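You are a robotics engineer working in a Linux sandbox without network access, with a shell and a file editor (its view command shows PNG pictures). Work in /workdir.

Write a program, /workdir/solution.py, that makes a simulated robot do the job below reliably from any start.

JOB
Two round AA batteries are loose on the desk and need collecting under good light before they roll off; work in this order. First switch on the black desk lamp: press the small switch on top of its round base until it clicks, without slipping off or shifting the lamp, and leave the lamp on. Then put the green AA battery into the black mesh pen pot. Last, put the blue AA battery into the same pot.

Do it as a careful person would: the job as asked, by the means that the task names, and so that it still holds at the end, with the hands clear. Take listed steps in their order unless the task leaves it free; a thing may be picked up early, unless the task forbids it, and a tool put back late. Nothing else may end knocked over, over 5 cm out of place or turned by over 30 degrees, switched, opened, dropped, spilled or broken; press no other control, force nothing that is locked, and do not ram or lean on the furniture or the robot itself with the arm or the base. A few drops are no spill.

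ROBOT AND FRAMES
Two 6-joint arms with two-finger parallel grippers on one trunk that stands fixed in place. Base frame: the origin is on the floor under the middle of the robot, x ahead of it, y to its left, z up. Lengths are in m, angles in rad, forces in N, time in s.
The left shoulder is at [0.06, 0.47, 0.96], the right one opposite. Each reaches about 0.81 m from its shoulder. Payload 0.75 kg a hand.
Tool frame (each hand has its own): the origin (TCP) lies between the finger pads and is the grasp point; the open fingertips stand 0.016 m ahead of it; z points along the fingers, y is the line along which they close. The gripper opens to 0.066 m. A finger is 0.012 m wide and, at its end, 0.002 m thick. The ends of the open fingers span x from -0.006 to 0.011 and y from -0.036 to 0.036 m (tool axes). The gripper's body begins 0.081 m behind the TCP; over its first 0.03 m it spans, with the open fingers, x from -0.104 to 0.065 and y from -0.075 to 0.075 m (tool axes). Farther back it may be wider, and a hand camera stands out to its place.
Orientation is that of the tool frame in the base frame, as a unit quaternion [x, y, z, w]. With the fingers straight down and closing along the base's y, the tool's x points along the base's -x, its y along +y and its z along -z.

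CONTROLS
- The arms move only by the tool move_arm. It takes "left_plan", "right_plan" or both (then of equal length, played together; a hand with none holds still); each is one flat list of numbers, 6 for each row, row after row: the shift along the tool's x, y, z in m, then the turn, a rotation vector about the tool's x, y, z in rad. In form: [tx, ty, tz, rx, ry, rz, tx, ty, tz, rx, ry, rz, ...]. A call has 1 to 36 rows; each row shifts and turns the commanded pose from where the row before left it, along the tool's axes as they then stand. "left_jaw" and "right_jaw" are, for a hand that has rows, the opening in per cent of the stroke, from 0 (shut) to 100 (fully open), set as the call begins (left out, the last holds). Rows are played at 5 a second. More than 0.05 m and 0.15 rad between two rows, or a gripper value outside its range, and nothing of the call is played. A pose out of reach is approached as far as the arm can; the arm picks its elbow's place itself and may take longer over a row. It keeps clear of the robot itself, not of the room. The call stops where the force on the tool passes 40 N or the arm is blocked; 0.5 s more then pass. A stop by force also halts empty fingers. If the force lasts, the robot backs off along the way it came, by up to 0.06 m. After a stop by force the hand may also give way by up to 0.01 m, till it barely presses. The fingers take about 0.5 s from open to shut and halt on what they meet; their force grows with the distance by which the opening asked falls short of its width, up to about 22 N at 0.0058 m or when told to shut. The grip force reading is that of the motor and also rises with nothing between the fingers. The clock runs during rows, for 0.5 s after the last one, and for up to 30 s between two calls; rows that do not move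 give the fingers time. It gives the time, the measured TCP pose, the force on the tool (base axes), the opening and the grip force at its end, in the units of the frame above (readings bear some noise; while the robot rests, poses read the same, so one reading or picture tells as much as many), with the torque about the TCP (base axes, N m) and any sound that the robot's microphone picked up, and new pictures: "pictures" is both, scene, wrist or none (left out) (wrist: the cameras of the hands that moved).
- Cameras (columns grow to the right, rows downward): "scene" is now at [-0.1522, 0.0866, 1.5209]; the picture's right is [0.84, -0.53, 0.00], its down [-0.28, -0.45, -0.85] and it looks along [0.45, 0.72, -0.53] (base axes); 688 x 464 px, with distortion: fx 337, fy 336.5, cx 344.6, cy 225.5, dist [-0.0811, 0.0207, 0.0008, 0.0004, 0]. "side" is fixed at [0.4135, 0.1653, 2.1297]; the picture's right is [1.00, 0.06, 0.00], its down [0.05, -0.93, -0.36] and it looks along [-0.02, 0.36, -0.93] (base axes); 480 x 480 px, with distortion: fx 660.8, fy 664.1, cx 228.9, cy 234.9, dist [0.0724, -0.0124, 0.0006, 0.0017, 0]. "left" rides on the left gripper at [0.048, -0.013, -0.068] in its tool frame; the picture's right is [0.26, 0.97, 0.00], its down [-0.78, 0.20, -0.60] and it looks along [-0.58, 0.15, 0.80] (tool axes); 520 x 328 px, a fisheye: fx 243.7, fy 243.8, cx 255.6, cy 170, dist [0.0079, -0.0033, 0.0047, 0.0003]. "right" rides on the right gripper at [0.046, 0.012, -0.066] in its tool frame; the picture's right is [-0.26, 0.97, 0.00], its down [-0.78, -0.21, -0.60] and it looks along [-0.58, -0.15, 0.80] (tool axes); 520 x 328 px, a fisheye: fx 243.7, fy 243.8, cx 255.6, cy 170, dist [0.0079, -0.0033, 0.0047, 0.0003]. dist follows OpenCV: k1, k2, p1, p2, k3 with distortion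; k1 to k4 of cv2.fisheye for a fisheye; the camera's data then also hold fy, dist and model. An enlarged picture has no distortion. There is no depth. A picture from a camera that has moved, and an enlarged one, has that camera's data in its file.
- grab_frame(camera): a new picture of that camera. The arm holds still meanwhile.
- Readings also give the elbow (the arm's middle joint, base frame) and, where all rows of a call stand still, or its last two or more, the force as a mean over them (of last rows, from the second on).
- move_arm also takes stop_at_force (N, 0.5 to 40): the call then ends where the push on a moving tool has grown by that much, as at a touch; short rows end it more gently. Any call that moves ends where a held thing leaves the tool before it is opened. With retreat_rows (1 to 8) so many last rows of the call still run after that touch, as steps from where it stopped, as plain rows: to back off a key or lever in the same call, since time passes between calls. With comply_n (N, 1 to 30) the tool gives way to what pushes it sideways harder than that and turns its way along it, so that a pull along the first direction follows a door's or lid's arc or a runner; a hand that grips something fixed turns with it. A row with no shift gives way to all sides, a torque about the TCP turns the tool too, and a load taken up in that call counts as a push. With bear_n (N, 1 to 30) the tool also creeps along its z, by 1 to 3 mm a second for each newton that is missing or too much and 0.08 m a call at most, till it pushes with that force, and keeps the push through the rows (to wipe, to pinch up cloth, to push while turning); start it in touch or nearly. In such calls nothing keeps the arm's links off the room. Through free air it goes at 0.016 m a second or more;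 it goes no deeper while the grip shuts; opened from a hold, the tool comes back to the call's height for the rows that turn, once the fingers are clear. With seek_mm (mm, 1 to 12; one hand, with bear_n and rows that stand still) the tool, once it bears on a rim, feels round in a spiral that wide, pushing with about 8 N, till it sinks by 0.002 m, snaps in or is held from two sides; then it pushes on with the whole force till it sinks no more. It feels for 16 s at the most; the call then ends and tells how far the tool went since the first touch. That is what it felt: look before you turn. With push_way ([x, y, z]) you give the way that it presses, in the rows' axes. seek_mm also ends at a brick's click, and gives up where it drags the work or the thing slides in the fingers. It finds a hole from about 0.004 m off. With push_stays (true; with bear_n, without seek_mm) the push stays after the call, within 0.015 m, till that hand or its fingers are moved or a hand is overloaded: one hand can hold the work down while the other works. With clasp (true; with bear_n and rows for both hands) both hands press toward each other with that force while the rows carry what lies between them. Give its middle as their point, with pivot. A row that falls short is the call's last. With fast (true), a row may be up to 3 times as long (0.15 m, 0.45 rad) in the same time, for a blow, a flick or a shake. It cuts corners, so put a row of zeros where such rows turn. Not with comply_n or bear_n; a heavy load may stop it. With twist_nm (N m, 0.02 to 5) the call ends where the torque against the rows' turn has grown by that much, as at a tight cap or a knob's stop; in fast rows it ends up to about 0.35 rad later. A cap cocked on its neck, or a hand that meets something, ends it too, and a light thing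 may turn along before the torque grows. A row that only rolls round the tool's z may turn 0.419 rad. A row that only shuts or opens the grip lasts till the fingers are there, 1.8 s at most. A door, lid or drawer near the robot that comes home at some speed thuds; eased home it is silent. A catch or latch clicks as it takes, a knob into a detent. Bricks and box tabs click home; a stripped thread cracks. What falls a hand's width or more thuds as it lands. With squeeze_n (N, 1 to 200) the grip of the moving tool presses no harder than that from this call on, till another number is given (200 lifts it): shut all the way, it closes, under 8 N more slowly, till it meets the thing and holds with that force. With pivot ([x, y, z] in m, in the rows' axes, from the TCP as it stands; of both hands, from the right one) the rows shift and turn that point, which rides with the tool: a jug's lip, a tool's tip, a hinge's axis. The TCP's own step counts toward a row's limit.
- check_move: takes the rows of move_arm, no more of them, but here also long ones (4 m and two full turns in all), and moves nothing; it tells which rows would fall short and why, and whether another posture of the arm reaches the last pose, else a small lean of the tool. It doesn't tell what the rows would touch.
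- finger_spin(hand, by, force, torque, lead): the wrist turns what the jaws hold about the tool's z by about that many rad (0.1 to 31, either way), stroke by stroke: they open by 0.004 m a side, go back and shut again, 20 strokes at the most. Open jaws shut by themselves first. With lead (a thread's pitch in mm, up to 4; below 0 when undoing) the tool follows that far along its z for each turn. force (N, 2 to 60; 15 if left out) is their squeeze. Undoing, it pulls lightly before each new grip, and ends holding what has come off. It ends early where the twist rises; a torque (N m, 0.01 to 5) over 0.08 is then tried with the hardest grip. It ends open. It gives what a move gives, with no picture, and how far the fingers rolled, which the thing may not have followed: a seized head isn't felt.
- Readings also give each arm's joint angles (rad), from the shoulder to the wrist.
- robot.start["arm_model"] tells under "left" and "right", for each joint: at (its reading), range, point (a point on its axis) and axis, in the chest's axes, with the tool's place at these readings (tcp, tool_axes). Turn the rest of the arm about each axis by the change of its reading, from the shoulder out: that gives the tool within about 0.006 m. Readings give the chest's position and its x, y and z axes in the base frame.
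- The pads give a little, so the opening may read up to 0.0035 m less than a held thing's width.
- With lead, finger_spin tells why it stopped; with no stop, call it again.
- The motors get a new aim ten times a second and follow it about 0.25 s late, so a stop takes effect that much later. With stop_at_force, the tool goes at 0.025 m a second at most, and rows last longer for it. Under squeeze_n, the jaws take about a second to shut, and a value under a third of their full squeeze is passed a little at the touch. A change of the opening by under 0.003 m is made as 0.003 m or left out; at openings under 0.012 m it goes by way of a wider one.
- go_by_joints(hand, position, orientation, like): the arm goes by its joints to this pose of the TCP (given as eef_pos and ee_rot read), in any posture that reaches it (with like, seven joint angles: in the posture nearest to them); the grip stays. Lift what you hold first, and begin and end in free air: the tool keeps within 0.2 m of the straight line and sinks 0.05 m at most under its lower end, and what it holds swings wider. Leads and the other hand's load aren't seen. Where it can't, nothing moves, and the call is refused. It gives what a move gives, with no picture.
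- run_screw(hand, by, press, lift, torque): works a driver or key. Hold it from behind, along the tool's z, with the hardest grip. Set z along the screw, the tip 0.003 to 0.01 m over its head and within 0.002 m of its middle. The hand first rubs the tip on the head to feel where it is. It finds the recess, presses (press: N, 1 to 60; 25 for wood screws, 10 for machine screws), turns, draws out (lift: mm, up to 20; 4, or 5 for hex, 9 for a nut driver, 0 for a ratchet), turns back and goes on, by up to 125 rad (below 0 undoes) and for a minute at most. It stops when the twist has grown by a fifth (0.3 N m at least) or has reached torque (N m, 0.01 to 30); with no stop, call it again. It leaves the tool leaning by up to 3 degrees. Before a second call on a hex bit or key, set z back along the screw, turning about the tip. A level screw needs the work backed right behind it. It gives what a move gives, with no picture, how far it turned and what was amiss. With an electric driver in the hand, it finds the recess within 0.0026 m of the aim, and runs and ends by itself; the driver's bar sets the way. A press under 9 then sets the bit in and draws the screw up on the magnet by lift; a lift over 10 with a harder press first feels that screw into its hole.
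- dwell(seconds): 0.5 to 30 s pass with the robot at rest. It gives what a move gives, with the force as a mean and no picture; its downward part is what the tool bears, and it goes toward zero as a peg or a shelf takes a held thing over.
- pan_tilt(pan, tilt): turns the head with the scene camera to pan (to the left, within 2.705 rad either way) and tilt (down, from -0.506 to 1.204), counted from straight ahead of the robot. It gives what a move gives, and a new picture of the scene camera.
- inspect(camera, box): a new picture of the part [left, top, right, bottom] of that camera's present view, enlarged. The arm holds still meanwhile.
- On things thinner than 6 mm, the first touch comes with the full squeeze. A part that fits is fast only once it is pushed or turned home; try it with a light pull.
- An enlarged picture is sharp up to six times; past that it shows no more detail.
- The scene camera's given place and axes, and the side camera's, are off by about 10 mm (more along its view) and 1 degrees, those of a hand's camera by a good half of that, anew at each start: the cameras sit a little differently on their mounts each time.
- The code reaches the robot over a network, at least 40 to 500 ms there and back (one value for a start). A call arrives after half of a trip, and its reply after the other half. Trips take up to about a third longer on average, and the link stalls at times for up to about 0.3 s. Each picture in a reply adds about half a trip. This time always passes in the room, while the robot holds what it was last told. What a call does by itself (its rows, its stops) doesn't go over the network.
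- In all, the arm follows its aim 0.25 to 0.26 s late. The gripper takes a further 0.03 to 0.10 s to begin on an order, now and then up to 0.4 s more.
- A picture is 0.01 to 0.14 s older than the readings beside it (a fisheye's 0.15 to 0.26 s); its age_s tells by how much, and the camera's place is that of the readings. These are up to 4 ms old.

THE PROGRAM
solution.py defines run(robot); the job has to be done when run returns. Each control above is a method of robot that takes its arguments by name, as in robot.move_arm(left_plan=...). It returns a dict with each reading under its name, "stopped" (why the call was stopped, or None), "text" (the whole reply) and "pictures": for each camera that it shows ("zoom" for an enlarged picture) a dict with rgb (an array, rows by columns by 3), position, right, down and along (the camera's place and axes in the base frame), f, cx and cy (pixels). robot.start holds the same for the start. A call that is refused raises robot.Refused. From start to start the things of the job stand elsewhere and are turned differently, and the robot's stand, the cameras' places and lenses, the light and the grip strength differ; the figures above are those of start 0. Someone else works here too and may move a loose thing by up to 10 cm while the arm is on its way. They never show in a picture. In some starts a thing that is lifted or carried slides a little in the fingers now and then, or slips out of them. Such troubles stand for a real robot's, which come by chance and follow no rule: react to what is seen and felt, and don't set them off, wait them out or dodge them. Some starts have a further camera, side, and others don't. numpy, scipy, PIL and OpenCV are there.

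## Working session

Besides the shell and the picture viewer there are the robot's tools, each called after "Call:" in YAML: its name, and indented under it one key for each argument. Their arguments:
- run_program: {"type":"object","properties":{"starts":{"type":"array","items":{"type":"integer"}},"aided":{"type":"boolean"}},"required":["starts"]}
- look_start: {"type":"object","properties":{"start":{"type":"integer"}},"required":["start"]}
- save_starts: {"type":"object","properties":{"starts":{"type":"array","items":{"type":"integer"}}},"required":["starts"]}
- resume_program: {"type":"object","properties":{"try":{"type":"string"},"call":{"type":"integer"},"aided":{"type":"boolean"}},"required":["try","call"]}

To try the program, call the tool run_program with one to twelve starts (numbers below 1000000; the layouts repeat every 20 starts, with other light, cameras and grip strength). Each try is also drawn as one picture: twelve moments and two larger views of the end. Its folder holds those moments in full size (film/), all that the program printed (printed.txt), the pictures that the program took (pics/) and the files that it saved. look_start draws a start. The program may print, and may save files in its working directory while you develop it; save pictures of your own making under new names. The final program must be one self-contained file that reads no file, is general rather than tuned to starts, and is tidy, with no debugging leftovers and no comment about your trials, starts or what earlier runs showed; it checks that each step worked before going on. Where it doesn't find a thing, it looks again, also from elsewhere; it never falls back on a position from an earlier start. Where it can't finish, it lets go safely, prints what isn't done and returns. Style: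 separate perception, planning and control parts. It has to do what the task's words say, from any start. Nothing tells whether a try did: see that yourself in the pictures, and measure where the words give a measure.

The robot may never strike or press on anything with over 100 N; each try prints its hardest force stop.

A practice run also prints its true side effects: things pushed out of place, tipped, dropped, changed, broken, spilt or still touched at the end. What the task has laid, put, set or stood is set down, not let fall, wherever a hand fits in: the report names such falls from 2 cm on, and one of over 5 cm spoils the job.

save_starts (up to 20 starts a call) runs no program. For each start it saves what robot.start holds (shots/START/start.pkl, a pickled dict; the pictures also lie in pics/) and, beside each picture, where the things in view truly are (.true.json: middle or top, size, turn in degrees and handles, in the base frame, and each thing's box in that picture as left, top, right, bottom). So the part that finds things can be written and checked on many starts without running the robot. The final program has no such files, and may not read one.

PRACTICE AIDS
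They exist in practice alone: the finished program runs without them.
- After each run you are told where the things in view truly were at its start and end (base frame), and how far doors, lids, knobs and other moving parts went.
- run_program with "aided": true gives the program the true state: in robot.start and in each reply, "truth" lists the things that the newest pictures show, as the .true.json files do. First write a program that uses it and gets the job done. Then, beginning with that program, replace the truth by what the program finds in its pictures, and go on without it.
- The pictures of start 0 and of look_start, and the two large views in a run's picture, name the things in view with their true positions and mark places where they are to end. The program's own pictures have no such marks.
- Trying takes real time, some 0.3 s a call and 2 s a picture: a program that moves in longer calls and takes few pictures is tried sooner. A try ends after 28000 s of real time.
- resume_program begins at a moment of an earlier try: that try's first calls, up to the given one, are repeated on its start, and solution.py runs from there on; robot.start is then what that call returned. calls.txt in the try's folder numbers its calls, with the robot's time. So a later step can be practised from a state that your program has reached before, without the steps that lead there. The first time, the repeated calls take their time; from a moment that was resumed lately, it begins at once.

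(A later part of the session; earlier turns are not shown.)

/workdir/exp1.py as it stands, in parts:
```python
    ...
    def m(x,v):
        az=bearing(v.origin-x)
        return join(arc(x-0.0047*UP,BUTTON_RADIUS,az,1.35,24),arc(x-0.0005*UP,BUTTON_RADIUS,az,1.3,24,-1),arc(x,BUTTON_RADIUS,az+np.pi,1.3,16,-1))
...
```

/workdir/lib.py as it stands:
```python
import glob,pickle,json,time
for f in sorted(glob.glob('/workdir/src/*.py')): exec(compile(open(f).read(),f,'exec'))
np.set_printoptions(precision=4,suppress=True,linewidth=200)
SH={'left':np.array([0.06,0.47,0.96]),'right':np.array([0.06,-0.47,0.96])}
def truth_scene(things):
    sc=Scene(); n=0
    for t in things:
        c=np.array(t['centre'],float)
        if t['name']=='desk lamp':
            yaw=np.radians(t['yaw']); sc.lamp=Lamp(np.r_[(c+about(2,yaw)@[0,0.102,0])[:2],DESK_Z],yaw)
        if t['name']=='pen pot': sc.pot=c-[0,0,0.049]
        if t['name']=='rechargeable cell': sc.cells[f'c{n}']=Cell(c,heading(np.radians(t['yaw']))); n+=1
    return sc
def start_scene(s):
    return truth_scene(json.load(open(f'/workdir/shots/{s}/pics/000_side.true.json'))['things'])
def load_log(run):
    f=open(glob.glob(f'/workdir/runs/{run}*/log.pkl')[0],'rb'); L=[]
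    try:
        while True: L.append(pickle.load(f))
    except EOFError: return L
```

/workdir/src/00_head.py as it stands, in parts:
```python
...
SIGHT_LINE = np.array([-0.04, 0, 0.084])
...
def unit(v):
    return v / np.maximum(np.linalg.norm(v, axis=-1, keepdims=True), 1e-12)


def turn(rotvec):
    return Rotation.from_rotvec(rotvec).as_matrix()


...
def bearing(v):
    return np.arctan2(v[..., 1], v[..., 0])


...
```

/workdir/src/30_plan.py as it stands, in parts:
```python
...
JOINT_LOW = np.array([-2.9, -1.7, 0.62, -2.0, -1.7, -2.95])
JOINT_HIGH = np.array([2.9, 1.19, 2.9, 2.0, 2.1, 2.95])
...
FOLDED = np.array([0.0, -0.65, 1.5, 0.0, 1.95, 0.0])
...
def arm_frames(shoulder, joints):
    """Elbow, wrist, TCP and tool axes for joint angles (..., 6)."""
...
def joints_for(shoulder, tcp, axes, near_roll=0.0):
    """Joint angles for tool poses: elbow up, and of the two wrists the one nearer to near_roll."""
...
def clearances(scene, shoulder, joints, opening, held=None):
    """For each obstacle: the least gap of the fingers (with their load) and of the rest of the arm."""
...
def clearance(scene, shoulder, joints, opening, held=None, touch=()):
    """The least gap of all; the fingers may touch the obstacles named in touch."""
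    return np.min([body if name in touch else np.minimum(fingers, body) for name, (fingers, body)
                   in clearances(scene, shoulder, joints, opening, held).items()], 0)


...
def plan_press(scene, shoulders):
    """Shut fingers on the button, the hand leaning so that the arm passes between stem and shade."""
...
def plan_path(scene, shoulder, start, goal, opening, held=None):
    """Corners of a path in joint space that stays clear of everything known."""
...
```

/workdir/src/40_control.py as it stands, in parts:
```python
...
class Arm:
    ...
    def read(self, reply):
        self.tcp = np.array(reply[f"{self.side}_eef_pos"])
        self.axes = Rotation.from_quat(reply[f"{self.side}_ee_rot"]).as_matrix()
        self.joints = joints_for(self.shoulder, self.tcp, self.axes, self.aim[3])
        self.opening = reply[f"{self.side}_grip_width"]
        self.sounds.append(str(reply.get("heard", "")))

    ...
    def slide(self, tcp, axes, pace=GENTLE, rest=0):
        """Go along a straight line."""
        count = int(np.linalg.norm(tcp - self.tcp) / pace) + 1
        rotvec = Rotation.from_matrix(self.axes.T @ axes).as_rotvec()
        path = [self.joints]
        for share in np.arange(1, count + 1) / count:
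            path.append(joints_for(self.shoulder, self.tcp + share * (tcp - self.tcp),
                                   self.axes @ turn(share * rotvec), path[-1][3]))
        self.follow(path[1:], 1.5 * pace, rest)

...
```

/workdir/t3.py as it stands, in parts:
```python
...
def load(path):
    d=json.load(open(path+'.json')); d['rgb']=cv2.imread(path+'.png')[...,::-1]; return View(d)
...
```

```bash
cd /workdir && cat src/30_plan.py; cat exp1.py
```

```text
# ------------------------------------------------------------------ planning

UPPER_ARM, ELBOW_OFFSET, FOREARM, HAND_LENGTH = 0.30585, 0.196, 0.3, 0.1997
TOOL_ON_WRIST = np.array([[0.0, 0, 1], [0, 1, 0], [-1, 0, 0]])
JOINT_LOW = np.array([-2.9, -1.7, 0.62, -2.0, -1.7, -2.95])
JOINT_HIGH = np.array([2.9, 1.19, 2.9, 2.0, 2.1, 2.95])
JOINT_STIFFNESS = np.array([150.0, 265, 227, 20, 37, 10])
FOLDED = np.array([0.0, -0.65, 1.5, 0.0, 1.95, 0.0])
POINTING_DOWN = np.diag([-1.0, 1, -1])
DECK_MIDDLE, DECK_HALF = np.array([-0.15, 0, 0.435]), np.array([0.345, 0.66, 0.4])

# The gripper's body and its cameras as balls (x, y, z, radius) in the tool frame.
HAND_BALLS = np.array(
    [[x, y, -0.094, 0.021] for x in (-0.012, 0.012) for y in (-0.058, -0.03, 0, 0.03, 0.058)]
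    + [[0.054, y, -0.078, 0.019] for y in (-0.013, 0.013)]
    + [[-0.088, 0, -0.118, 0.034], [-0.05, 0, -0.125, 0.03]]
    + [[0, 0, z, 0.036] for z in (-0.125, -0.15, -0.175, -0.2)])
FOREARM_RADII = np.array([0.05, 0.045, 0.036, 0.028, 0.028, 0.028, 0.03, 0.032, 0.034, 0.034])


def arm_frames(shoulder, joints):
    """Elbow, wrist, TCP and tool axes for joint angles (..., 6)."""
    waist, lift, bend, roll, pitch, twist = np.moveaxis(joints, -1, 0)
    upper = about(2, waist) @ about(1, lift + ELBOW_OFFSET)
    fore = about(2, waist) @ about(1, lift + bend - np.pi / 2)
    elbow = shoulder + UPPER_ARM * upper[..., 2]
    wrist = elbow + FOREARM * fore[..., 0]
    axes = fore @ about(0, roll) @ about(1, pitch) @ about(0, twist) @ TOOL_ON_WRIST
    return elbow, wrist, wrist + HAND_LENGTH * axes[..., 2], axes


def joints_for(shoulder, tcp, axes, near_roll=0.0):
    """Joint angles for tool poses: elbow up, and of the two wrists the one nearer to near_roll."""
    wrist = tcp - HAND_LENGTH * axes[..., 2] - shoulder
    span = np.linalg.norm(wrist, axis=-1)
    rise = np.arcsin(wrist[..., 2] / span)
    upper, fore = (np.arccos(np.clip((a * a + span * span - b * b) / (2 * a * span), -1, 1))
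                   for a, b in ((UPPER_ARM, FOREARM), (FOREARM, UPPER_ARM)))
    waist, lift, slope = bearing(wrist), np.pi / 2 - rise - upper - ELBOW_OFFSET, fore - rise
    m = np.swapaxes(about(2, waist) @ about(1, slope), -1, -2) @ axes @ TOOL_ON_WRIST.T
    sign = np.where(np.cos(np.arctan2(m[..., 1, 0], -m[..., 2, 0]) - near_roll) < 0, -1, 1)
    return np.stack([waist, lift, slope - lift + np.pi / 2, np.arctan2(sign * m[..., 1, 0], -sign * m[..., 2, 0]),
                     sign * np.arccos(np.clip(m[..., 0, 0], -1, 1)),
                     np.arctan2(sign * m[..., 0, 1], sign * m[..., 0, 2])], -1)


def joint_room(joints):
    """How far the joints are from their limits and the wrist from being straight."""
    return np.minimum(np.minimum(joints - JOINT_LOW, JOINT_HIGH - joints).min(-1), np.abs(joints[..., 4]) - 0.18)


def push_offset(shoulder, joints, point, force):
    """The change of the joints' aims with which a held point of the tool exerts a force."""
    _, _, tcp, axes = arm_frames(shoulder, joints + 1e-5 * np.vstack([np.zeros(6), np.eye(6)]))
    places = tcp + axes @ point
    return (places[1:] - places[0]) / 1e-5 @ force / JOINT_STIFFNESS


def tool_axes(azimuth, pitch, sideways=0.0):
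    """Fingers down, with the hand camera looking toward azimuth; pitch leans them that way."""
    return about(2, azimuth) @ about(1, -pitch) @ about(0, sideways) @ POINTING_DOWN


def finger_balls(opening):
    """Points along the fingers' edges and balls within them."""
    depth = np.arange(0, 0.073, 0.008)
    z, thickness = TIP_Z - depth, TIP_THICKNESS + OUTER_SLOPE[1] * depth
    xs = TIP_X[0] + INNER_SLOPE[0] * depth, TIP_X[1] + OUTER_SLOPE[0] * depth
    half = [np.column_stack([x, opening / 2 + thickness, z, 0 * z]) for x in xs]
    half.append(np.column_stack([np.mean(xs, 0), opening / 2 + thickness / 2, z, thickness / 2]))
    half = np.concatenate(half)
    return np.concatenate([half, half * [1, -1, 1, 1]])


def rod_gap(points, start, end, radius):
    span = end - start
    share = np.clip((points - start) @ span / (span @ span), 0, 1)
    return np.linalg.norm(points - start - share[..., None] * span, axis=-1) - radius


def box_gap(*beyond):
    """Distance to a solid, from how far the points lie beyond it in each direction."""
    beyond = np.array(beyond)
    return np.linalg.norm(np.maximum(beyond, 0), axis=0) + np.minimum(beyond.max(0), 0)


def shade_gap(points, mouth, top):
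    height = (points - mouth) @ unit(top - mouth)
    radius = np.linalg.norm(np.cross(points - mouth, unit(top - mouth)), axis=-1)
    return box_gap(0.85 * (radius - np.interp(height, *SHADE_PROFILE)), -height, height - SHADE_PROFILE[0][-1])


def gaps(scene, points):
    """Distances from points to each known obstacle, by name."""
    z = points[..., 2]
    found = {"desk": z - DESK_Z,
             "deck": box_gap(*np.moveaxis(np.abs(points - DECK_MIDDLE) - DECK_HALF, -1, 0))}
    if scene.lamp is not None:
        foot = scene.lamp.foot
        found["foot"] = box_gap(level_distance(points, foot) - BASE_RADIUS, z - foot[2] - BUTTON[2])
        found["stem"] = np.min([rod_gap(points, *scene.lamp.place([a, b]), r) for a, b, r in LAMP_RODS], 0)
        found["shade"] = shade_gap(points, *scene.lamp.place([SHADE_MOUTH, SHADE_TOP]))
    if scene.pot is not None:
        wall = np.abs(level_distance(points, scene.pot) - POT_RADIUS + POT_RIM / 2) - POT_RIM / 2
        found["pot"] = box_gap(wall, z - scene.pot[2] - POT_HEIGHT)
    for colour, cell in scene.cells.items():
        found[colour] = rod_gap(points, *cell.points(2), CELL_RADIUS)
    return found


def clearances(scene, shoulder, joints, opening, held=None):
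    """For each obstacle: the least gap of the fingers (with their load) and of the rest of the arm."""
    elbow, wrist, tcp, axes = arm_frames(shoulder, joints)
    front = finger_balls(opening)
    if held is not None:
        front = np.concatenate([front, np.insert(held.points(), 3, CELL_RADIUS, axis=1)])
    balls = np.concatenate([front, HAND_BALLS])
    share = np.linspace(0, 1, len(FOREARM_RADII))[:, None]
    points = np.concatenate([tcp[..., None, :] + balls[:, :3] @ np.swapaxes(axes, -1, -2),
                             elbow[..., None, :] + share * (wrist - elbow)[..., None, :]], -2)
    radii = np.concatenate([balls[:, 3], FOREARM_RADII])
    return {name: ((gap - radii)[..., :len(front)].min(-1), (gap - radii)[..., len(front):].min(-1))
            for name, gap in gaps(scene, points).items()}


def clearance(scene, shoulder, joints, opening, held=None, touch=()):
    """The least gap of all; the fingers may touch the obstacles named in touch."""
    return np.min([body if name in touch else np.minimum(fingers, body) for name, (fingers, body)
                   in clearances(scene, shoulder, joints, opening, held).items()], 0)


@dataclass
class Approach:
    """A working pose of one arm, and the step from it to where the hand first looks at the work."""
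    side: str
    tcp: np.ndarray
    axes: np.ndarray
    standoff: np.ndarray
    opening: float
    merit: float


def best_approach(scene, side, shoulder, tcp, axes, standoff, opening, liking, enough, **contact):
    """Of many poses, the one with the best sum of liking and clearance (counted up to enough)."""
    way = tcp[:, None] + np.array([0, 0.25, 0.6, 1])[:, None] * standoff[:, None]
    joints = joints_for(shoulder, way, axes[:, None], joints_for(shoulder, tcp + standoff, axes)[:, 3:4])
    room = joint_room(joints).min(1)
    usable = np.flatnonzero((room > 0) & (np.ptp(joints, axis=1).max(1) < 0.9))
    if not len(usable):
        return None
    gap = clearance(scene, shoulder, joints[usable], opening, **contact)
    merit = (np.minimum(gap.min(1), enough) + 0.3 * np.minimum(gap[:, -1], 0.06)
             + 0.03 * np.minimum(room[usable], 0.15) + liking[usable] - (gap.min(1) < 0.002))
    best = usable[merit.argmax()]
    if gap[merit.argmax()].min() < 0.002:
        return None
    return Approach(side, tcp[best], axes[best], standoff[best], opening, merit.max())


def best_of(approaches):
    return max(filter(None, approaches), key=lambda approach: approach.merit, default=None)


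def retreat_places(shoulder, tcp):
    """A way from above the desk back over the robot's own deck: up a little, then inward."""
    lifted = tcp + 0.03 * UP
    aside = tcp[1] - shoulder[1]
    ahead = max(0.16, np.sqrt(max(0.21 ** 2 - aside ** 2, 0)))
    return [lifted, np.array([min(tcp[0], shoulder[0] + ahead), tcp[1], max(lifted[2], 1.12)])]


def leading_point(axes):
    """The point of the shut fingertips that meets a level top first, in the tool frame."""
    down = np.clip(-axes[..., 2, :] / 0.3, -1, 1)
    return [np.mean(TIP_X), 0, TIP_Z] + down * [np.ptp(TIP_X) / 2, TIP_THICKNESS, 0]


def plan_press(scene, shoulders):
    """Shut fingers on the button, the hand leaning so that the arm passes between stem and shade."""
    azimuth, lean, roll = map(np.radians, grid(range(0, 360, 5), range(20, 56, 5), range(-120, 121, 20)))
    axes = tool_axes(azimuth, lean) @ about(2, roll)
    tcp = scene.lamp.button - np.einsum("nij,nj->ni", axes, leading_point(axes))
    standoff = 0.06 * UP - 0.075 * heading(azimuth)
    sight = unit(axes @ SIGHT_LINE)
    liking = -0.004 * lean - 0.03 * np.maximum(np.abs(np.arccos(-sight[:, 2]) - np.radians(48)) - 0.2, 0)
    return best_of(best_approach(scene, side, shoulder, tcp, axes, standoff, 0.0, liking, 0.035,
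                                 touch=("desk", "foot")) for side, shoulder in shoulders.items())


def grasp_place(cell, axes, opening):
    """TCP for holding a cell off its middle, long end toward the camera, fingertips at the desk."""
    along = cell.axis * np.sign(axes[..., 0] @ cell.axis)[..., None]
    tcp = cell.middle - GRIP_OFFSET * along - axes @ [np.mean(TIP_X), 0, TIP_Z]
    lowest = tcp[..., 2] + (axes[..., 2, :] @ finger_balls(opening)[:, :3].T).min(-1)
    desk = cell.middle[2] - CELL_RADIUS
    return tcp + axes[..., 2] * ((desk + TIP_GAP - lowest) / axes[..., 2, 2])[..., None]


def plan_grasp(scene, shoulders, cell):
    """A grip across the cell; leaning toward its long end makes that end hang low in the pot."""
    end, pitch, sideways = grid([0, np.pi], np.radians(np.arange(-24, 43, 6)), np.radians(np.arange(-20, 21, 5)))
    axes = tool_axes(bearing(cell.axis) + end, pitch, sideways)
    standoff = 0.125 * axes[..., 2] / axes[:, 2:, 2] + 0.02 * axes[..., 0]
    liking = -0.006 * np.abs(pitch + np.radians(18)) - 0.025 * np.abs(sideways)
    return best_of(best_approach(scene, side, shoulder, grasp_place(cell, axes, opening), axes, standoff,
                                 opening, liking + 0.45 * opening, 0.025, touch=("desk",))
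                   for side, shoulder in shoulders.items() for opening in (0.042, 0.033, 0.026))


def plan_release(scene, side, shoulder, held, keep_axes=None):
    """The cell as deep in the pot as the fingers fit."""
    facing = bearing(scene.pot - shoulder) + np.radians([-30, -15, 0, 15, 30])
    choices = tool_axes(*grid(facing, np.radians(np.arange(10, 56, 7.5)))) if keep_axes is None else keep_axes[None]
    choice, ahead, depth = grid(np.arange(len(choices)), np.arange(-0.008, 0.025, 0.004), np.arange(-0.016, 0.041, 0.008))
    axes = choices[choice]
    tips = scene.pot + (POT_HEIGHT - depth)[:, None] * UP - ahead[:, None] * unit(axes[..., 0] * [1, 1, 0])
    tcp = tips - axes @ [np.mean(TIP_X), 0, TIP_Z]
    load = tcp[:, None] + held.points() @ np.swapaxes(axes, -1, -2)
    lowest = load[..., 2].min(1) - scene.pot[2] - POT_HEIGHT
    inside = level_distance(load, scene.pot).max(1) < POT_RADIUS - POT_RIM - CELL_RADIUS - 0.004
    standoff = (0.06 - lowest)[:, None] * UP + 0.02 * unit(axes[..., 0] * [1, 1, 0])
    return best_approach(scene, side, shoulder, tcp[inside], axes[inside], standoff[inside], RELEASE_OPENING,
                         -0.25 * lowest[inside], 0.007, held=held)


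def subdivide(shoulder, start, end, shift, angle):
    """Joint angles from start (left out) to end, the tool moving by at most shift and angle between them."""
    _, _, tcp, axes = arm_frames(shoulder, np.linspace(start, end, 9))
    turns = Rotation.from_matrix(np.swapaxes(axes[:-1], 1, 2) @ axes[1:]).magnitude()
    count = max(8 * np.linalg.norm(np.diff(tcp, axis=0), axis=1).max() / shift, 8 * turns.max() / angle,
                np.abs(end - start).max() / (1.5 * angle))
    return np.linspace(start, end, int(count) + 2)[1:]


def path_cost(scene, shoulder, start, end, opening, held):
    """Cost and least gap of straight moves in joint space; nearness to things costs much."""
    start, end = np.broadcast_arrays(start, end)
    joints = start[:, None] + np.linspace(0, 1, 17)[1:-1, None] * (end - start)[:, None]
    each = clearances(scene, shoulder, joints, opening, held)
    gap = np.min(list(each.values()), (0, 1))
    low = np.maximum(POT_HEIGHT + 0.02 - each["desk"][0], 0)
    length = np.linalg.norm((end - start) * [0.5, 0.4, 0.3, 0.1, 0.15, 0.06], axis=-1)
    worry = (np.maximum(0.07 - gap, 0) / 0.01) ** 2 + 2 * (low / 0.02) ** 2
    return length * (1 + worry.mean(1)), gap.min(1)


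def plan_path(scene, shoulder, start, goal, opening, held=None):
    """Corners of a path in joint space that stays clear of everything known."""
    needed = min(0.025, 0.7 * clearance(scene, shoulder, np.array([start, goal]), opening, held).min())
    random = np.random.default_rng(0)

    def cost(a, b):
        value, gap = path_cost(scene, shoulder, a, b, opening, held)
        return value + 1e3 * (gap < needed)

    corners, total = [start, (2 * start + goal) / 3, (start + 2 * goal) / 3, goal], np.inf
    for spread in (1.0, 1.0, 0.6, 0.6, 0.3, 0.3, 0.15, 0.15):
        for i in (1, 2):
            tries = corners[i] + spread * random.normal(size=(40, 6)) * [0.35, 0.4, 0.4, 0.15, 0.3, 0.3]
            tries = np.vstack([corners[i], np.clip(tries, JOINT_LOW, JOINT_HIGH)])
            corners[i] = tries[(cost(corners[i - 1], tries) + cost(tries, corners[i + 1])).argmin()]
        before, total = total, cost(np.array(corners[:-1]), np.array(corners[1:])).sum()
        if total < 1e3 and spread < 0.5 and total > 0.97 * before:
            break
    if total >= 1e3:
        raise Trouble("there is no clear way for the arm")
    return corners[1:]


def truth_scene(things):
    sc=Scene(); n=0
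    for t in things:
        c=np.array(t['centre'],float)
        if t['name']=='desk lamp':
            yaw=np.radians(t['yaw']); sc.lamp=Lamp(np.r_[(c+about(2,yaw)@[0,0.102,0])[:2],DESK_Z],yaw)
        if t['name']=='pen pot': sc.pot=c-[0,0,0.049]
        if t['name']=='rechargeable cell': sc.cells[f'c{n}']=Cell(c,heading(np.radians(t['yaw']))); n+=1
    return sc

def quick_button(v,B,spread):
    def m(x,v):
        az=bearing(v.origin-x)
        return join(arc(x-0.0047*UP,BUTTON_RADIUS,az,1.35,24),arc(x-0.0005*UP,BUTTON_RADIUS,az,1.3,24,-1),arc(x,BUTTON_RADIUS,az+np.pi,1.3,16,-1))
    r=np.arange(-spread,spread,.0005); sh=np.column_stack(grid(r,r,[0])); ppm=v.pixels_per_m(B)
    sc=contrast(v,shifted(m(B,v),sh),0.0008*ppm).mean(-1); c=B+sh[sc.argmax()]
    x,s=fit_outlines([v],m,c,[.003,.003,.0002],[3,2,2])
    print('   button',sc.max().round(2),s,x)
    return x

def run(robot):
    arms={s:Arm(robot,s) for s in('left','right')}
    def rep(a,tag,tcp=None):
        r=robot.last; sw=[t['now'] for t in r.get('truth',[]) if t['name']=='desk lamp switch']
        print(robot.count,tag,'' if tcp is None else ((a.tcp-tcp)*1000).round(1),'lag',((a.aim-a.joints)*1000).round(),'q',r[a.side+'_joint angles'][4:],'F',r[a.side+'_force'],r.get('heard',''),sw)
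    for a in arms.values():
        ax=a.axes
        for p in retreat_places(a.shoulder,a.tcp): a.slide(p,ax,BRISK); rep(a,'retreat',p)
        a.follow([np.r_[a.joints[0],FOLDED[1:]],FOLDED],BRISK,rest=3); rep(a,'fold')
    robot.pan_tilt(pan=robot.start['head pan, tilt'][0],tilt=0.78)
    sc=truth_scene(robot.start["truth"]); print(sc)
    head=np.array([-0.125,0,0]); mid=(sc.lamp.foot+sc.pot)/2
    v=View(robot.pan_tilt(pan=float(bearing(mid-head)),tilt=0.78)['pictures']['scene'])
    zoom(robot,'scene',v,sc.lamp.foot+0.04*UP,0.14); zoom(robot,'scene',v,sc.pot+0.05*UP,0.1)
    for c in sc.cells.values(): zoom(robot,'scene',v,c.middle,0.06)
    plan=plan_press(sc,{s:a.shoulder for s,a in arms.items()}); a=arms[plan.side]
    goal=joints_for(a.shoulder,plan.tcp+plan.standoff,plan.axes); print('goal',goal)
    a.travel(sc,goal); rep(a,'standoff',plan.tcp+plan.standoff)
    a.calibrate(); print('mount',a.mount[0])
    B=sc.lamp.button; tip=leading_point(plan.axes); v=a.look(); zoom(robot,a.side,v,B,0.04); B=quick_button(v,B,0.025)
    for h in(0.03,0.010):
        p=B-plan.axes@tip+h*UP; a.settle(p,plan.axes); rep(a,'hover',p)
        v=a.look(); zoom(robot,a.side,v,B,0.025); B=quick_button(v,B,0.008)
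    for h in(0.004,0.001,-0.0015):
        p=B-plan.axes@tip+h*UP; a.slide(p,plan.axes,CREEP,rest=1); rep(a,'down',p)
    quick_button(a.look(),B,0.008)
    base=a.aim; off=push_offset(a.shoulder,a.joints,tip,-UP); print('offset',off*1000); a.sounds=[]
    for F in np.arange(1.5,16,1.5):
        a.play([base+F*off],rest=1); rep(a,f'push {F}',p)
        if any(a.sounds): break
    quick_button(a.look(),B,0.008)
    a.play([base],rest=1); rep(a,'eased',p)
    a.slide(p+0.03*UP,plan.axes,CREEP*2); rep(a,'up',p+0.03*UP)
    a.slide(plan.tcp+plan.standoff,plan.axes); rep(a,'back',plan.tcp+plan.standoff); a.look()
    a.travel(sc,FOLDED); rep(a,'fold')
    robot.grab_frame(camera='scene')
```

```bash
cd /workdir && cat runs/010*/printed.txt | head -80; ls runs/010*/pics | head -60; cat tile.py t3.py
```

```text
1 retreat [-0.1  0.2 -2. ] lag [  0.  12. -21.  -1.  14.   2.] q [0.003, 1.651, 0.707] F [-10.4, 9.4, -10.9]  [-0.0]
2 retreat [-2.8  3.1  3.7] lag [  2. -12.   8.  -5.   6.   3.] q [0.003, 1.772, 1.014] F [8.2, -12.5, 8.7]  [-0.0]
3 fold  lag [-75.   8.  -5.  44.  -3. -50.] q [0.044, 1.96, -0.052] F [-0.1, -3.6, -4.6]  [-0.0]
4 retreat [0.3 0.1 0.7] lag [ 0. 11. -8.  0.  3.  0.] q [0.002, 1.819, 0.93] F [-14.6, -20.7, -13.0]  [-0.0]
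5 retreat [-0.7 -0.9  2. ] lag [ -2. -16.   2.   9.   9.  -0.] q [-0.002, 1.854, 1.173] F [8.2, 18.5, 9.5]  [-0.0]
6 fold  lag [ 87.  14.   0. -51.  -3.  55.] q [0.059, 1.963, -0.059] F [0.3, 3.0, 3.6]  [-0.0]
Scene(lamp=Lamp(foot=array([ 0.42 , -0.097,  0.76 ]), yaw=np.float64(0.0)), pot=array([0.46 , 0.082, 0.76 ]), cells={'c0': Cell(middle=array([0.367, 0.037, 0.767]), axis=array([ 0.9659, -0.2588,  0.    ])), 'c1': Cell(middle=array([0.328, 0.123, 0.767]), axis=array([-0.766 , -0.6428,  0.    ]))})
goal [ 0.6081  0.2472  2.3096 -0.4584 -0.3103  1.7209]
14 standoff [-0.9  3.1  3.2] lag [ -5.  15. -10. -15.  -3.   0.] q [-0.449, -0.316, 1.751] F [-7.6, -6.7, 5.8]  [-0.0]
mount [ 0.0463  0.007  -0.0591]
   button 0.91 0.9375 [ 0.457  -0.1258  0.785 ]
21 hover [-0.2  0.6  1.2] lag [  3.  16.  -9.  28.   4. -33.] q [-0.393, -0.269, 1.696] F [-9.5, -9.2, 3.5]  [-0.0]
   button 0.89 0.78125 [ 0.4609 -0.125   0.785 ]
26 hover [-0.1 -1.1 -1.5] lag [  1. -20.  13.  45.  -2. -48.] q [-0.353, -0.307, 1.648] F [10.5, 8.1, -10.8]  [-0.0]
   button 0.89 0.6875 [ 0.46   -0.1249  0.785 ]
29 down [-0.5 -1.1  1.5] lag [  1.  16.   7.  14. -11. -24.] q [-0.295, -0.323, 1.602] F [5.2, 2.8, 5.8]  [-0.0]
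30 down [-1.   2.6  0.6] lag [ -1.  16.  -5.  27.  -9. -31.] q [-0.33, -0.333, 1.62] F [-6.8, -5.3, 6.6]  [-0.0]
31 down [0.6 1.3 0.3] lag [ -2.  12.   4.  28.  -1. -26.] q [-0.297, -0.346, 1.592] F [-0.1, 2.4, 5.6]  [-0.0]
   button 0.62 0.625 [ 0.4586 -0.1246  0.785 ]
offset [ 0.      1.9961  1.3969 -0.7221  4.3783 -0.5355]
33 push 1.5 [ 1.5 -0.4 -0.7] lag [ -1.  14.   6.   7.   4. -15.] q [-0.279, -0.344, 1.58] F [1.7, 2.2, 4.6]  [0.0001]
34 push 3.0 [ 0.4 -1.6 -2.4] lag [  1.  17.   7.  20.   1. -28.] q [-0.286, -0.335, 1.587] F [-1.1, 0.7, 3.6] click [0.0018]
   button 0.52 0.390625 [ 0.4587 -0.1248  0.785 ]
36 eased [ 0.7 -1.4 -2.2] lag [ -2.  11.   3.   0. -11.  -9.] q [-0.265, -0.335, 1.569] F [0.2, -2.0, 2.8]  [0.0016]
37 up [-1.   0.8  1.4] lag [ -4. -22.   7.   5.   1.  -8.] q [-0.391, -0.262, 1.695] F [9.8, 8.4, -10.5]  [-0.0]
38 back [0.6 1.7 5. ] lag [  1. -16.  13.  49.  -7. -46.] q [-0.508, -0.312, 1.766] F [10.7, 8.4, -7.2]  [-0.0]
41 fold  lag [ -147.  -163. -1362. -1164.  1954.   283.] q [-0.377, 0.0, 1.225] F [1.9, -4.9, -10.8]  [-0.0]
000_left.json
000_left.png
000_right.json
000_right.png
000_scene.json
000_scene.png
000_side.json
000_side.png
009_scene.json
009_scene.png
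010_scene.json
010_scene.png
011_zoom.json
011_zoom.png
012_zoom.json
012_zoom.png
013_zoom.json
013_zoom.png
014_zoom.json
014_zoom.png
019_right.json
019_right.png
021_right.json
021_right.png
022_right.json
022_right.png
023_zoom.json
023_zoom.png
026_right.json
026_right.png
027_zoom.json
027_zoom.png
031_right.json
031_right.png
032_zoom.json
032_zoom.png
037_right.json
037_right.png
040_right.json
040_right.png
045_right.json
045_right.png
049_scene.json
049_scene.png
import sys, cv2, numpy as np
def tile(files,out,cols=3,h=None,label=True):
    ims=[cv2.imread(f) if isinstance(f,str) else f for f in files]
    if h: ims=[cv2.resize(i,(int(i.shape[1]*h/i.shape[0]),h),interpolation=cv2.INTER_AREA if h<i.shape[0] else cv2.INTER_CUBIC) for i in ims]
    H=max(i.shape[0] for i in ims); W=max(i.shape[1] for i in ims)
    rows=(len(ims)+cols-1)//cols
    o=np.zeros((rows*H,cols*W,3),np.uint8)
    for k,i in enumerate(ims):
        r,c=divmod(k,cols); o[r*H:r*H+i.shape[0],c*W:c*W+i.shape[1]]=i
        if label and isinstance(files[k],str):
            p=files[k].split('/'); cv2.putText(o,(p[-3]+' ' if len(p)>2 else '')+p[-1],(c*W+3,r*H+14),0,0.45,(0,255,255),1)
    cv2.imwrite(out,o)
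if __name__=='__main__':
    tile(sys.argv[4:],sys.argv[1],int(sys.argv[2]),int(sys.argv[3]) or None)
from lib import *
from tile import tile
def load(path):
    d=json.load(open(path+'.json')); d['rgb']=cv2.imread(path+'.png')[...,::-1]; return View(d)
def bright(v,k=1): return cv2.resize((255*(v.rgb[...,::-1]/255)**0.55).astype('u1'),None,fx=k,fy=k,interpolation=cv2.INTER_CUBIC)
def ball(im,v,p,r,k,c=(0,255,255),off=0):
    u=(v.project(np.array(p,float))+off+0.5)*k; cv2.circle(im,tuple(u.astype(int)),int(r*v.pixels_per_m(np.array(p))*k),c,1)
if __name__=='__main__':
    L=pickle.load(open('runs/007_start1/log.pkl','rb')); sc=start_scene(1)
    k=4; ims=[]
    for name in('039_scene','005_scene'):
        v=load('runs/007_start1/pics/'+name); im=bright(v,k)
        off=np.array([380.5,263.5])-v.project(sc.lamp.foot+[0,0,0.01])
        r=[e[-1] for e in L if e[0]=='go' and e[1]=='right']
        r=min(r,key=lambda r:abs(r['clock']-(28.8 if name[:3]=='039' else 6.6)))
        q=joints_for(SH['right'],np.array(r['right_eef_pos']),Rotation.from_quat(r['right_ee_rot']).as_matrix()); e,w,p,A=arm_frames(SH['right'],q); print(off)
        for s in np.linspace(0,1,8): ball(im,v,e+s*(w-e),0.045,k,off=off)
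        for b in HAND_BALLS: ball(im,v,p+A@b[:3],b[3],k,(0,255,0),off=off)
        for a,b,rr in LAMP_RODS:
            for s in np.linspace(0,1,5): ball(im,v,sc.lamp.place(np.array(a)*s+np.array(b)*(1-s)),rr,k,(255,0,255),off=off)
        ims.append(im[60*k:310*k,330*k:688*k])
    tile(ims,'t.png',1)
```

View /workdir/runs/010_start10/film.png

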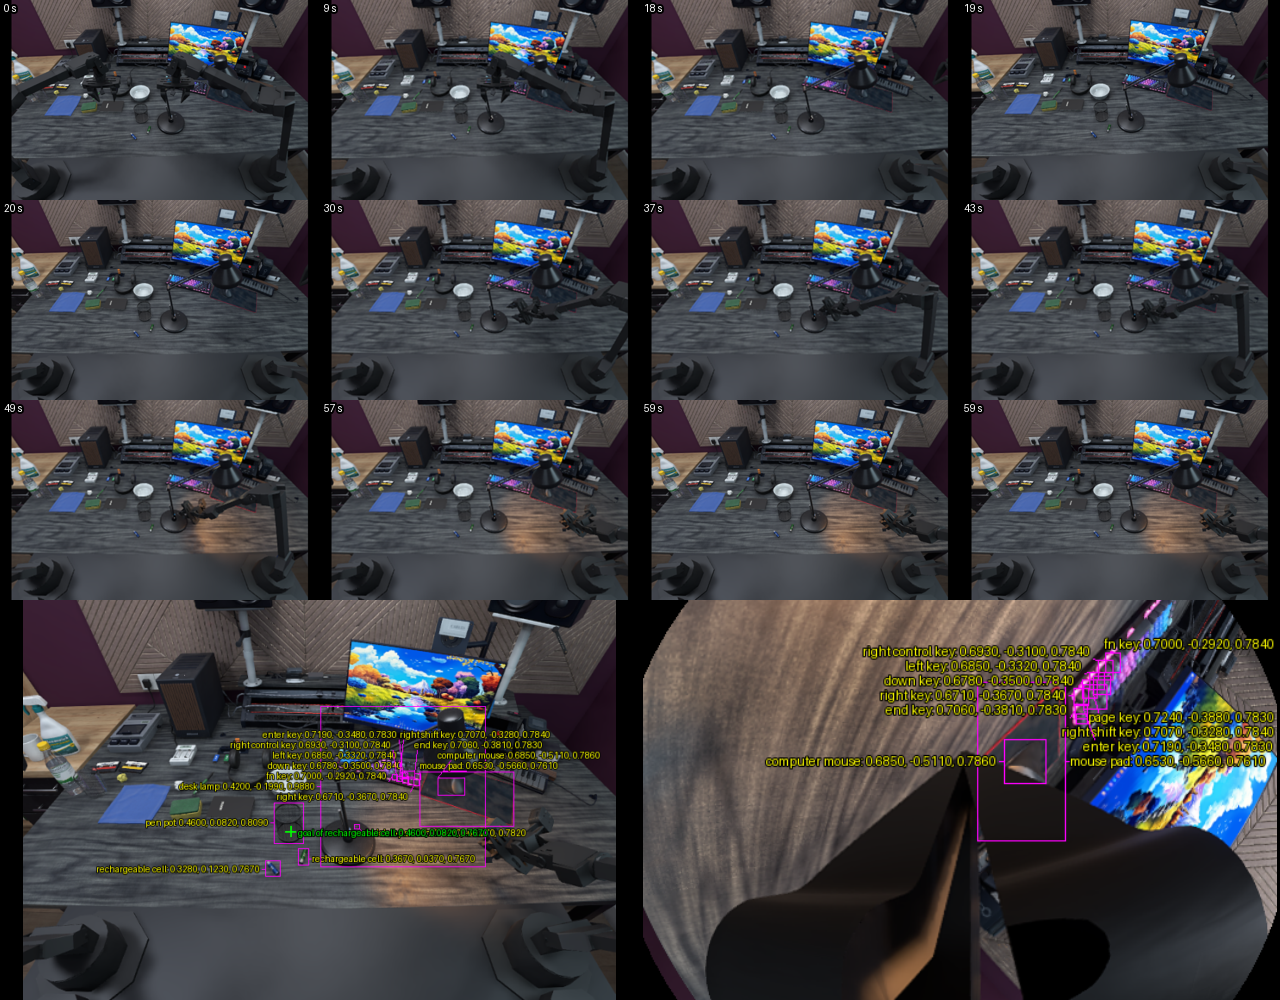

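```bash
cd /workdir && cat > t9.py <<'E'
from lib import *
L=load_log('010')
print(L[0][2]['arm_model']['right'])
for i in (38,39,40,41):
    n,k,r=L[i]; print(i,n,{a:(len(b)//6 if 'plan' in a else b) for a,b in k.items()}, r.get('right_joint angles'), r.get('clock'))
print(L[40][2]['text'][:1500])
print(list(L[40][2].keys()))
E
python3 t9.py
```

```text
{'at': [0.93288, 0.43284, 0.0, 1.02137, 0.00105, 1.70187, 0.93026], 'range': [[-3.05433, 3.05433], [-1.81514, 1.22173], [0.0, 0.0], [0.03491, 3.10669], [-3.05433, 3.05433], [-1.8326, 2.19911], [-3.05433, 3.05433]], 'point': [[0.06, -0.47, -0.0481], [0.06, -0.47, 0.0], [0.06, -0.47, 0.0], [0.1671, -0.3255, 0.2473], [0.2854, -0.1659, 0.2706], [0.3446, -0.0861, 0.2822], [0.3436, -0.0873, 0.1775]], 'axis': [[0.0, 0.0, 1.0], [-0.8033, 0.5955, 0.0], [0.0, 0.0, 0.0], [-0.8033, 0.5955, 0.0], [0.5915, 0.7979, 0.1163], [-0.8034, 0.5954, 0.001], [-0.0095, -0.0111, -0.9999]], 'slides': [False, False, False, False, False, False, False], 'tcp': [0.3428, -0.0883, 0.0825], 'tool_axes': [[-1.0, -0.0018, 0.0087], [-0.0019, 0.9999, -0.0111], [-0.0087, -0.0111, -0.9999]]}
38 move_arm {'right_plan': 9} [0.604, 0.237, 0.0, 2.307, -0.508, -0.312, 1.766] 53.2
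39 grab_frame {'camera': 'right'} None None
40 move_arm {'right_plan': 36} [0.145, -0.476, 0.0, 2.854, -0.377, 0.0, 1.225] 57.5
41 move_arm {'right_plan': 3} [0.145, -0.476, 0.0, 2.852, -0.377, 0.0, 1.225] 58.7
clock: 57.5
left_eef_pos: [0.2065, 0.4734, 1.2523]
left_ee_rot: [-0.001, 0.982, -0.006, 0.187]
left_force: [-0.1, 0.9, -0.1]
left_ft_torque: [0.02, 0.0, 0.02]
left_grip_width: 0.066
left_grasp_force: 0.2
left_joint angles: [-0.08, -0.684, 0.0, 1.489, 0.045, 1.962, -0.054]
left_elbow: [-0.083, 0.4581, 1.23]
right_eef_pos: [0.3184, -0.4325, 0.8933]
right_ee_rot: [0.321, 0.871, 0.178, 0.328]
right_force: [1.1, -5.3, -11.9]
right_ft_torque: [0.13, -0.36, 0.13]
right_grip_width: 0.0
right_grasp_force: 17.0
right_joint angles: [0.145, -0.476, 0.0, 2.854, -0.377, 0.0, 1.225]
right_elbow: [-0.024, -0.4822, 1.2541]
right hand out of reach, approached as far as the arm can: row 15 (row 15: the arm can't take that pose from this posture; short by 0.01 m and 0.087 rad)
right joints allow a turn about the tool's z of: [5.236, -6.283]
chest position: [-0.0001, 0.0001, 0.9599]
chest axes: [[1.0, 0.0, 0.0], [0.0, 1.0, 0.0], [0.0, 0.0, 1.0]]
head pan, tilt: [-0.014, 0.778]
['stopped', 'text', 'clock', 'left_eef_pos', 'left_ee_rot', 'left_force', 'left_ft_torque', 'left_grip_width', 'left_grasp_force', 'left_joint angles', 'left_elbow', 'right_eef_pos', 'right_ee_rot', 'right_force', 'right_ft_torque', 'right_grip_width', 'right_grasp_force', 'right_joint angles', 'right_elbow', 'right hand out of reach, approached as far as the arm can', "right joints allow a turn about the tool's z of", 'chest position', 'chest axes', 'head pan, tilt', 'truth', 'pictures']
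```

```bash
cd /workdir && cat t_plan.py t8.py; cat runs/007*/calls.txt | tail -5; ls runs/007*/ runs/008*/
```

```text
from lib import *
print(arm_frames(SH['left'],FOLDED))
for s in range(20):
    sc=start_scene(s)
    if sc.lamp is None or sc.pot is None: print(s,'incomplete',sc); continue
    t=time.time(); a=plan_press(sc,SH); q=joints_for(SH[a.side],a.tcp,a.axes)
    z=a.axes[:,2]; o=f"{s:2d} press {a.side[0]} az {np.degrees(bearing(z)):4.0f} tilt {np.degrees(np.arccos(-z[2])):3.0f} cam {np.degrees(bearing(-a.axes[:,0])):4.0f} sw {np.degrees(np.arcsin(a.axes[2,1])):3.0f} gap {[round(g*1000) for k in ('stem','shade') for g in clearances(sc,SH[a.side],q,0)[k]]} so {clearance(sc,SH[a.side],joints_for(SH[a.side],a.tcp+a.standoff,a.axes),0)*1000:3.0f} room {joint_room(q):.2f}"
    for k,c in sc.cells.items():
        s2=Scene(sc.lamp,sc.pot,{j:d for j,d in sc.cells.items() if j!=k})
        g=plan_grasp(s2,{'left':SH['left']},c)
        if g is None: o+=' | none'; continue
        q=joints_for(SH['left'],g.tcp,g.axes); held=Cell((c.middle-g.tcp)@g.axes,c.axis@g.axes)
        o+=f" | w {g.opening*1000:.0f} p {np.degrees(np.arcsin(-g.axes[2,0])):3.0f} s {np.degrees(np.arcsin(g.axes[2,1])):3.0f} gap {clearance(s2,SH['left'],q,g.opening,touch=('desk',))*1000:3.0f}"
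        r=plan_release(s2,'left',SH['left'],held)
        if r is None: o+=' norel'; continue
        q=joints_for(SH['left'],r.tcp,r.axes); P=r.tcp+held.points()@r.axes.T
        o+=f" rel t {np.degrees(np.arccos(-r.axes[2,2])):3.0f} low {(P[:,2].min()-0.770)*1000:3.0f} mid {(P[:,2].mean()-0.770)*1000:3.0f} gap {clearance(s2,SH['left'],q,RELEASE_OPENING,held)*1000:2.0f}"
    print(o,f'{time.time()-t:.1f}s')
from lib import *
for s in (0,1,6,7,9,10,16):
    sc=start_scene(s); t=time.time(); a=plan_press(sc,SH); S=SH[a.side]; qs=joints_for(S,a.tcp+a.standoff,a.axes); q=joints_for(S,a.tcp,a.axes,qs[3]); z=a.axes[:,2]
    f=lambda q:{k:round(v[1]*1000) for k,v in clearances(sc,S,q,0).items() if k in('desk','foot','stem','shade')}
    print(f"{s:2d} {a.side[0]} az {np.degrees(bearing(z)):4.0f} tilt {np.degrees(np.arccos(-z[2])):3.0f} cam {np.degrees(bearing(a.axes@SIGHT_LINE)):4.0f} {np.degrees(np.arccos(-unit(a.axes@SIGHT_LINE)[2])):3.0f}",q[3:].round(2),qs[3:].round(2),f(q),f(qs),f'{time.time()-t:.1f}')
    t=time.time(); C=plan_path(sc,S,FOLDED,qs,0.066); P=np.concatenate([np.linspace(u,v,15) for u,v in zip([FOLDED]+C,C)]); print('   path',(clearance(sc,S,P,0.066)[::3]*1000).round(),f'{time.time()-t:.1f}')
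98 84.7 s move_arm
99 84.8 s grab_frame
100 84.9 s inspect
101 88.6 s move_arm
102 88.7 s inspect
runs/007_start1/:
calls.txt
film
film.png
log.pkl
pics
printed.txt
solution.py

runs/008_start1/:
calls.txt
film
film.png
log.pkl
pics
printed.txt
solution.py
```

```bash
cd /workdir && python3 - <<'E'
import re
p='src/30_plan.py'; s=open(p).read()
s=s.replace("JOINT_LOW = np.array([-2.9, -1.7, 0.62, -2.0, -1.7, -2.95])","JOINT_LOW = np.array([-2.9, -1.7, 0.62, -2.85, 0.24, -2.9])")
s=s.replace("JOINT_HIGH = np.array([2.9, 1.19, 2.9, 2.0, 2.1, 2.95])","JOINT_HIGH = np.array([2.9, 1.19, 2.8, 2.85, 2.1, 2.9])")
s=s.replace("FOLDED = np.array([0.0, -0.65, 1.5, 0.0, 1.95, 0.0])","FOLDED = np.array([0.0, -0.65, 1.85, 0.0, 1.85, 0.0])")
s=s.replace('''def joints_for(shoulder, tcp, axes, near_roll=0.0):
    """Joint angles for tool poses: elbow up, and of the two wrists the one nearer to near_roll."""''','''def joints_for(shoulder, tcp, axes):
    """Joint angles for tool poses. The elbow stays up and the wrist bent to one side."""''')
s=s.replace('''    sign = np.where(np.cos(np.arctan2(m[..., 1, 0], -m[..., 2, 0]) - near_roll) < 0, -1, 1)
    return np.stack([waist, lift, slope - lift + np.pi / 2, np.arctan2(sign * m[..., 1, 0], -sign * m[..., 2, 0]),
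                     sign * np.arccos(np.clip(m[..., 0, 0], -1, 1)),
                     np.arctan2(sign * m[..., 0, 1], sign * m[..., 0, 2])], -1)''','''    return np.stack([waist, lift, slope - lift + np.pi / 2, np.arctan2(m[..., 1, 0], -m[..., 2, 0]),
                     np.arccos(np.clip(m[..., 0, 0], -1, 1)), np.arctan2(m[..., 0, 1], m[..., 0, 2])], -1)''')
s=s.replace('''    """How far the joints are from their limits and the wrist from being straight."""
    return np.minimum(np.minimum(joints - JOINT_LOW, JOINT_HIGH - joints).min(-1), np.abs(joints[..., 4]) - 0.18)''','''    """How far the joints are from their limits; a straight wrist counts as one."""
    return np.minimum(joints - JOINT_LOW, JOINT_HIGH - joints).min(-1)''')
s=s.replace("joints_for(shoulder, way, axes[:, None], joints_for(shoulder, tcp + standoff, axes)[:, 3:4])","joints_for(shoulder, way, axes[:, None])")
open(p,'w').write(s)
p='src/40_control.py'; s=open(p).read()
s=s.replace("self.tcp, self.axes, self.aim[3])","self.tcp, self.axes)").replace("turn(share * rotvec), path[-1][3]))","turn(share * rotvec)))")
open(p,'w').write(s)
E
cat > t8.py <<'E'
from lib import *
print(arm_frames(SH['left'],FOLDED)[:3])
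seen=set()
for s in range(20):
    sc=start_scene(s); key=tuple(sc.lamp.foot.round(3))
    t=time.time(); a=plan_press(sc,SH); S=SH[a.side]; qs=joints_for(S,a.tcp+a.standoff,a.axes); q=joints_for(S,a.tcp,a.axes); z=a.axes[:,2]
    f=lambda q:[round(v[1]*1000) for k,v in clearances(sc,S,q,0).items() if k in('desk','foot','stem','shade')]
    t1=time.time()-t; C=plan_path(sc,S,FOLDED,qs,0.066); P=np.concatenate([np.linspace(u,v,15) for u,v in zip([FOLDED]+C,C)]); 
    print(f"{s:2d} {sc.lamp.foot[:2]} {a.side[0]} az {np.degrees(bearing(z)):4.0f} tilt {np.degrees(np.arccos(-z[2])):3.0f} cam {np.degrees(bearing(a.axes@SIGHT_LINE)):4.0f} {np.degrees(np.arccos(-unit(a.axes@SIGHT_LINE)[2])):3.0f}",q[3:].round(2),qs[3:].round(2),f(q),f(qs),f'{t1:.1f} path',(clearance(sc,S,P,0.066).min()*1000).round(),f'{time.time()-t:.1f}')
E
python3 t8.py
```

```text
(array([-0.0741,  0.47  ,  1.2349]), array([0.2055, 0.47  , 1.3436]), array([0.2237, 0.47  , 1.1447]))
 0 [0.5779 0.5821] l az   85 tilt  45 cam  121  46 [0.85 1.23 2.66] [0.79 1.41 2.67] [41, 25, 29, 98] [101, 117, 97, 60] 0.6 path 39.0 1.2
 1 [ 0.47  -0.147] r az   45 tilt  50 cam   15  58 [ 2.35  0.35 -1.19] [ 2.17  0.37 -1.07] [32, 27, 35, 42] [92, 104, 115, 50] 0.6 path 39.0 1.1
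 2 [ 0.47  -0.147] r az   45 tilt  50 cam   15  58 [ 2.35  0.35 -1.19] [ 2.17  0.37 -1.07] [32, 27, 35, 42] [92, 104, 115, 50] 0.6 path 39.0 1.1
 3 [ 0.47  -0.147] r az   45 tilt  50 cam   15  58 [ 2.35  0.35 -1.19] [ 2.17  0.37 -1.07] [32, 27, 35, 42] [92, 104, 115, 50] 0.6 path 39.0 1.1
 4 [ 0.47  -0.147] r az   45 tilt  50 cam   15  58 [ 2.35  0.35 -1.19] [ 2.17  0.37 -1.07] [32, 27, 35, 42] [92, 104, 115, 50] 0.6 path 39.0 1.2
 5 [ 0.47  -0.147] r az   45 tilt  50 cam   15  58 [ 2.35  0.35 -1.19] [ 2.17  0.37 -1.07] [32, 27, 35, 42] [92, 104, 115, 50] 0.5 path 39.0 1.1
 6 [ 0.4214 -0.1011] r az   50 tilt  55 cam   81  46 [2.68 0.5  1.31] [2.55 0.49 1.39] [22, 25, 42, 36] [82, 118, 123, 57] 0.6 path 44.0 1.1
 7 [ 0.42  -0.147] r az   45 tilt  50 cam   15  58 [ 2.63  0.41 -1.44] [ 2.43  0.39 -1.29] [32, 27, 35, 28] [92, 104, 115, 45] 0.6 path 39.0 1.1
 8 [ 0.42  -0.147] r az   45 tilt  50 cam   15  58 [ 2.63  0.41 -1.44] [ 2.43  0.39 -1.29] [32, 27, 35, 28] [92, 104, 115, 45] 0.6 path 39.0 1.1
 9 [ 0.42  -0.197] r az   45 tilt  50 cam   15  58 [ 2.47  0.49 -1.39] [ 2.19  0.47 -1.19] [32, 27, 35, 28] [92, 104, 115, 45] 0.7 path 39.0 1.2
10 [ 0.42  -0.097] r az   50 tilt  50 cam   83  50 [2.59 0.35 1.77] [2.42 0.35 1.89] [30, 27, 43, 28] [90, 119, 118, 43] 0.6 path 41.0 1.1
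11 [ 0.42  -0.097] r az   50 tilt  50 cam   83  50 [2.59 0.35 1.77] [2.42 0.35 1.89] [30, 27, 43, 28] [90, 119, 118, 43] 0.6 path 41.0 1.1
12 [ 0.42  -0.147] r az   45 tilt  50 cam   15  58 [ 2.63  0.41 -1.44] [ 2.43  0.39 -1.29] [32, 27, 35, 28] [92, 104, 115, 45] 0.7 path 39.0 1.1
13 [ 0.42  -0.147] r az   45 tilt  50 cam   15  58 [ 2.63  0.41 -1.44] [ 2.43  0.39 -1.29] [32, 27, 35, 28] [92, 104, 115, 45] 0.7 path 39.0 1.1
14 [ 0.42  -0.147] r az   45 tilt  50 cam   15  58 [ 2.63  0.41 -1.44] [ 2.43  0.39 -1.29] [32, 27, 35, 28] [92, 104, 115, 45] 0.7 path 39.0 1.1
15 [ 0.47  -0.147] r az   45 tilt  50 cam   15  58 [ 2.35  0.35 -1.19] [ 2.17  0.37 -1.07] [32, 27, 35, 42] [92, 104, 115, 50] 0.6 path 39.0 1.1
16 [ 0.42  -0.047] r az   55 tilt  55 cam   86  46 [2.57 0.42 1.41] [2.46 0.45 1.48] [22, 30, 50, 32] [82, 122, 130, 47] 0.8 path 47.0 1.4
17 [ 0.47  -0.147] r az   45 tilt  50 cam   15  58 [ 2.35  0.35 -1.19] [ 2.17  0.37 -1.07] [32, 27, 35, 42] [92, 104, 115, 50] 0.6 path 39.0 1.2
18 [ 0.47  -0.147] r az   45 tilt  50 cam   15  58 [ 2.35  0.35 -1.19] [ 2.17  0.37 -1.07] [32, 27, 35, 42] [92, 104, 115, 50] 0.7 path 39.0 1.3
19 [ 0.42  -0.147] r az   45 tilt  50 cam   15  58 [ 2.63  0.41 -1.44] [ 2.43  0.39 -1.29] [32, 27, 35, 28] [92, 104, 115, 45] 0.7 path 39.0 1.2
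```

```bash
cd /workdir && python3 tile.py t.png 3 420 runs/010*/pics/0{10_scene,11_zoom,12_zoom,13_zoom,14_zoom,22_right}.png && python3 -c "
import json
for n in ('011','013','023'): print(json.load(open('runs/010_start10/pics/%s_zoom.json'%n)))
import cv2; print(cv2.imread('runs/010_start10/pics/011_zoom.png').shape,cv2.imread('runs/010_start10/pics/023_zoom.png').shape)"
```

```text
{'position': [-0.1147, -0.0014, 1.499], 'right': [-0.0144, -0.9999, 0.0], 'down': [-0.7024, 0.0101, -0.7117], 'along': [0.7116, -0.0102, -0.7025], 'f': 1402.4, 'cx': 202.1, 'cy': 35.3, 'age_s': 0.022}
{'position': [-0.1147, -0.0014, 1.499], 'right': [-0.0144, -0.9999, 0.0], 'down': [-0.7024, 0.0101, -0.7117], 'along': [0.7116, -0.0102, -0.7025], 'f': 2141.0, 'cx': 462.1, 'cy': -229.1, 'age_s': 0.033}
{'position': [0.3422, -0.1882, 0.9095], 'right': [0.5266, 0.3618, 0.7692], 'down': [0.2008, -0.9322, 0.301], 'along': [0.8261, -0.004, -0.5636], 'f': 940.4, 'cx': 274.4, 'cy': 671.5, 'age_s': 0.217}
(459, 688, 3) (520, 520, 3)
```

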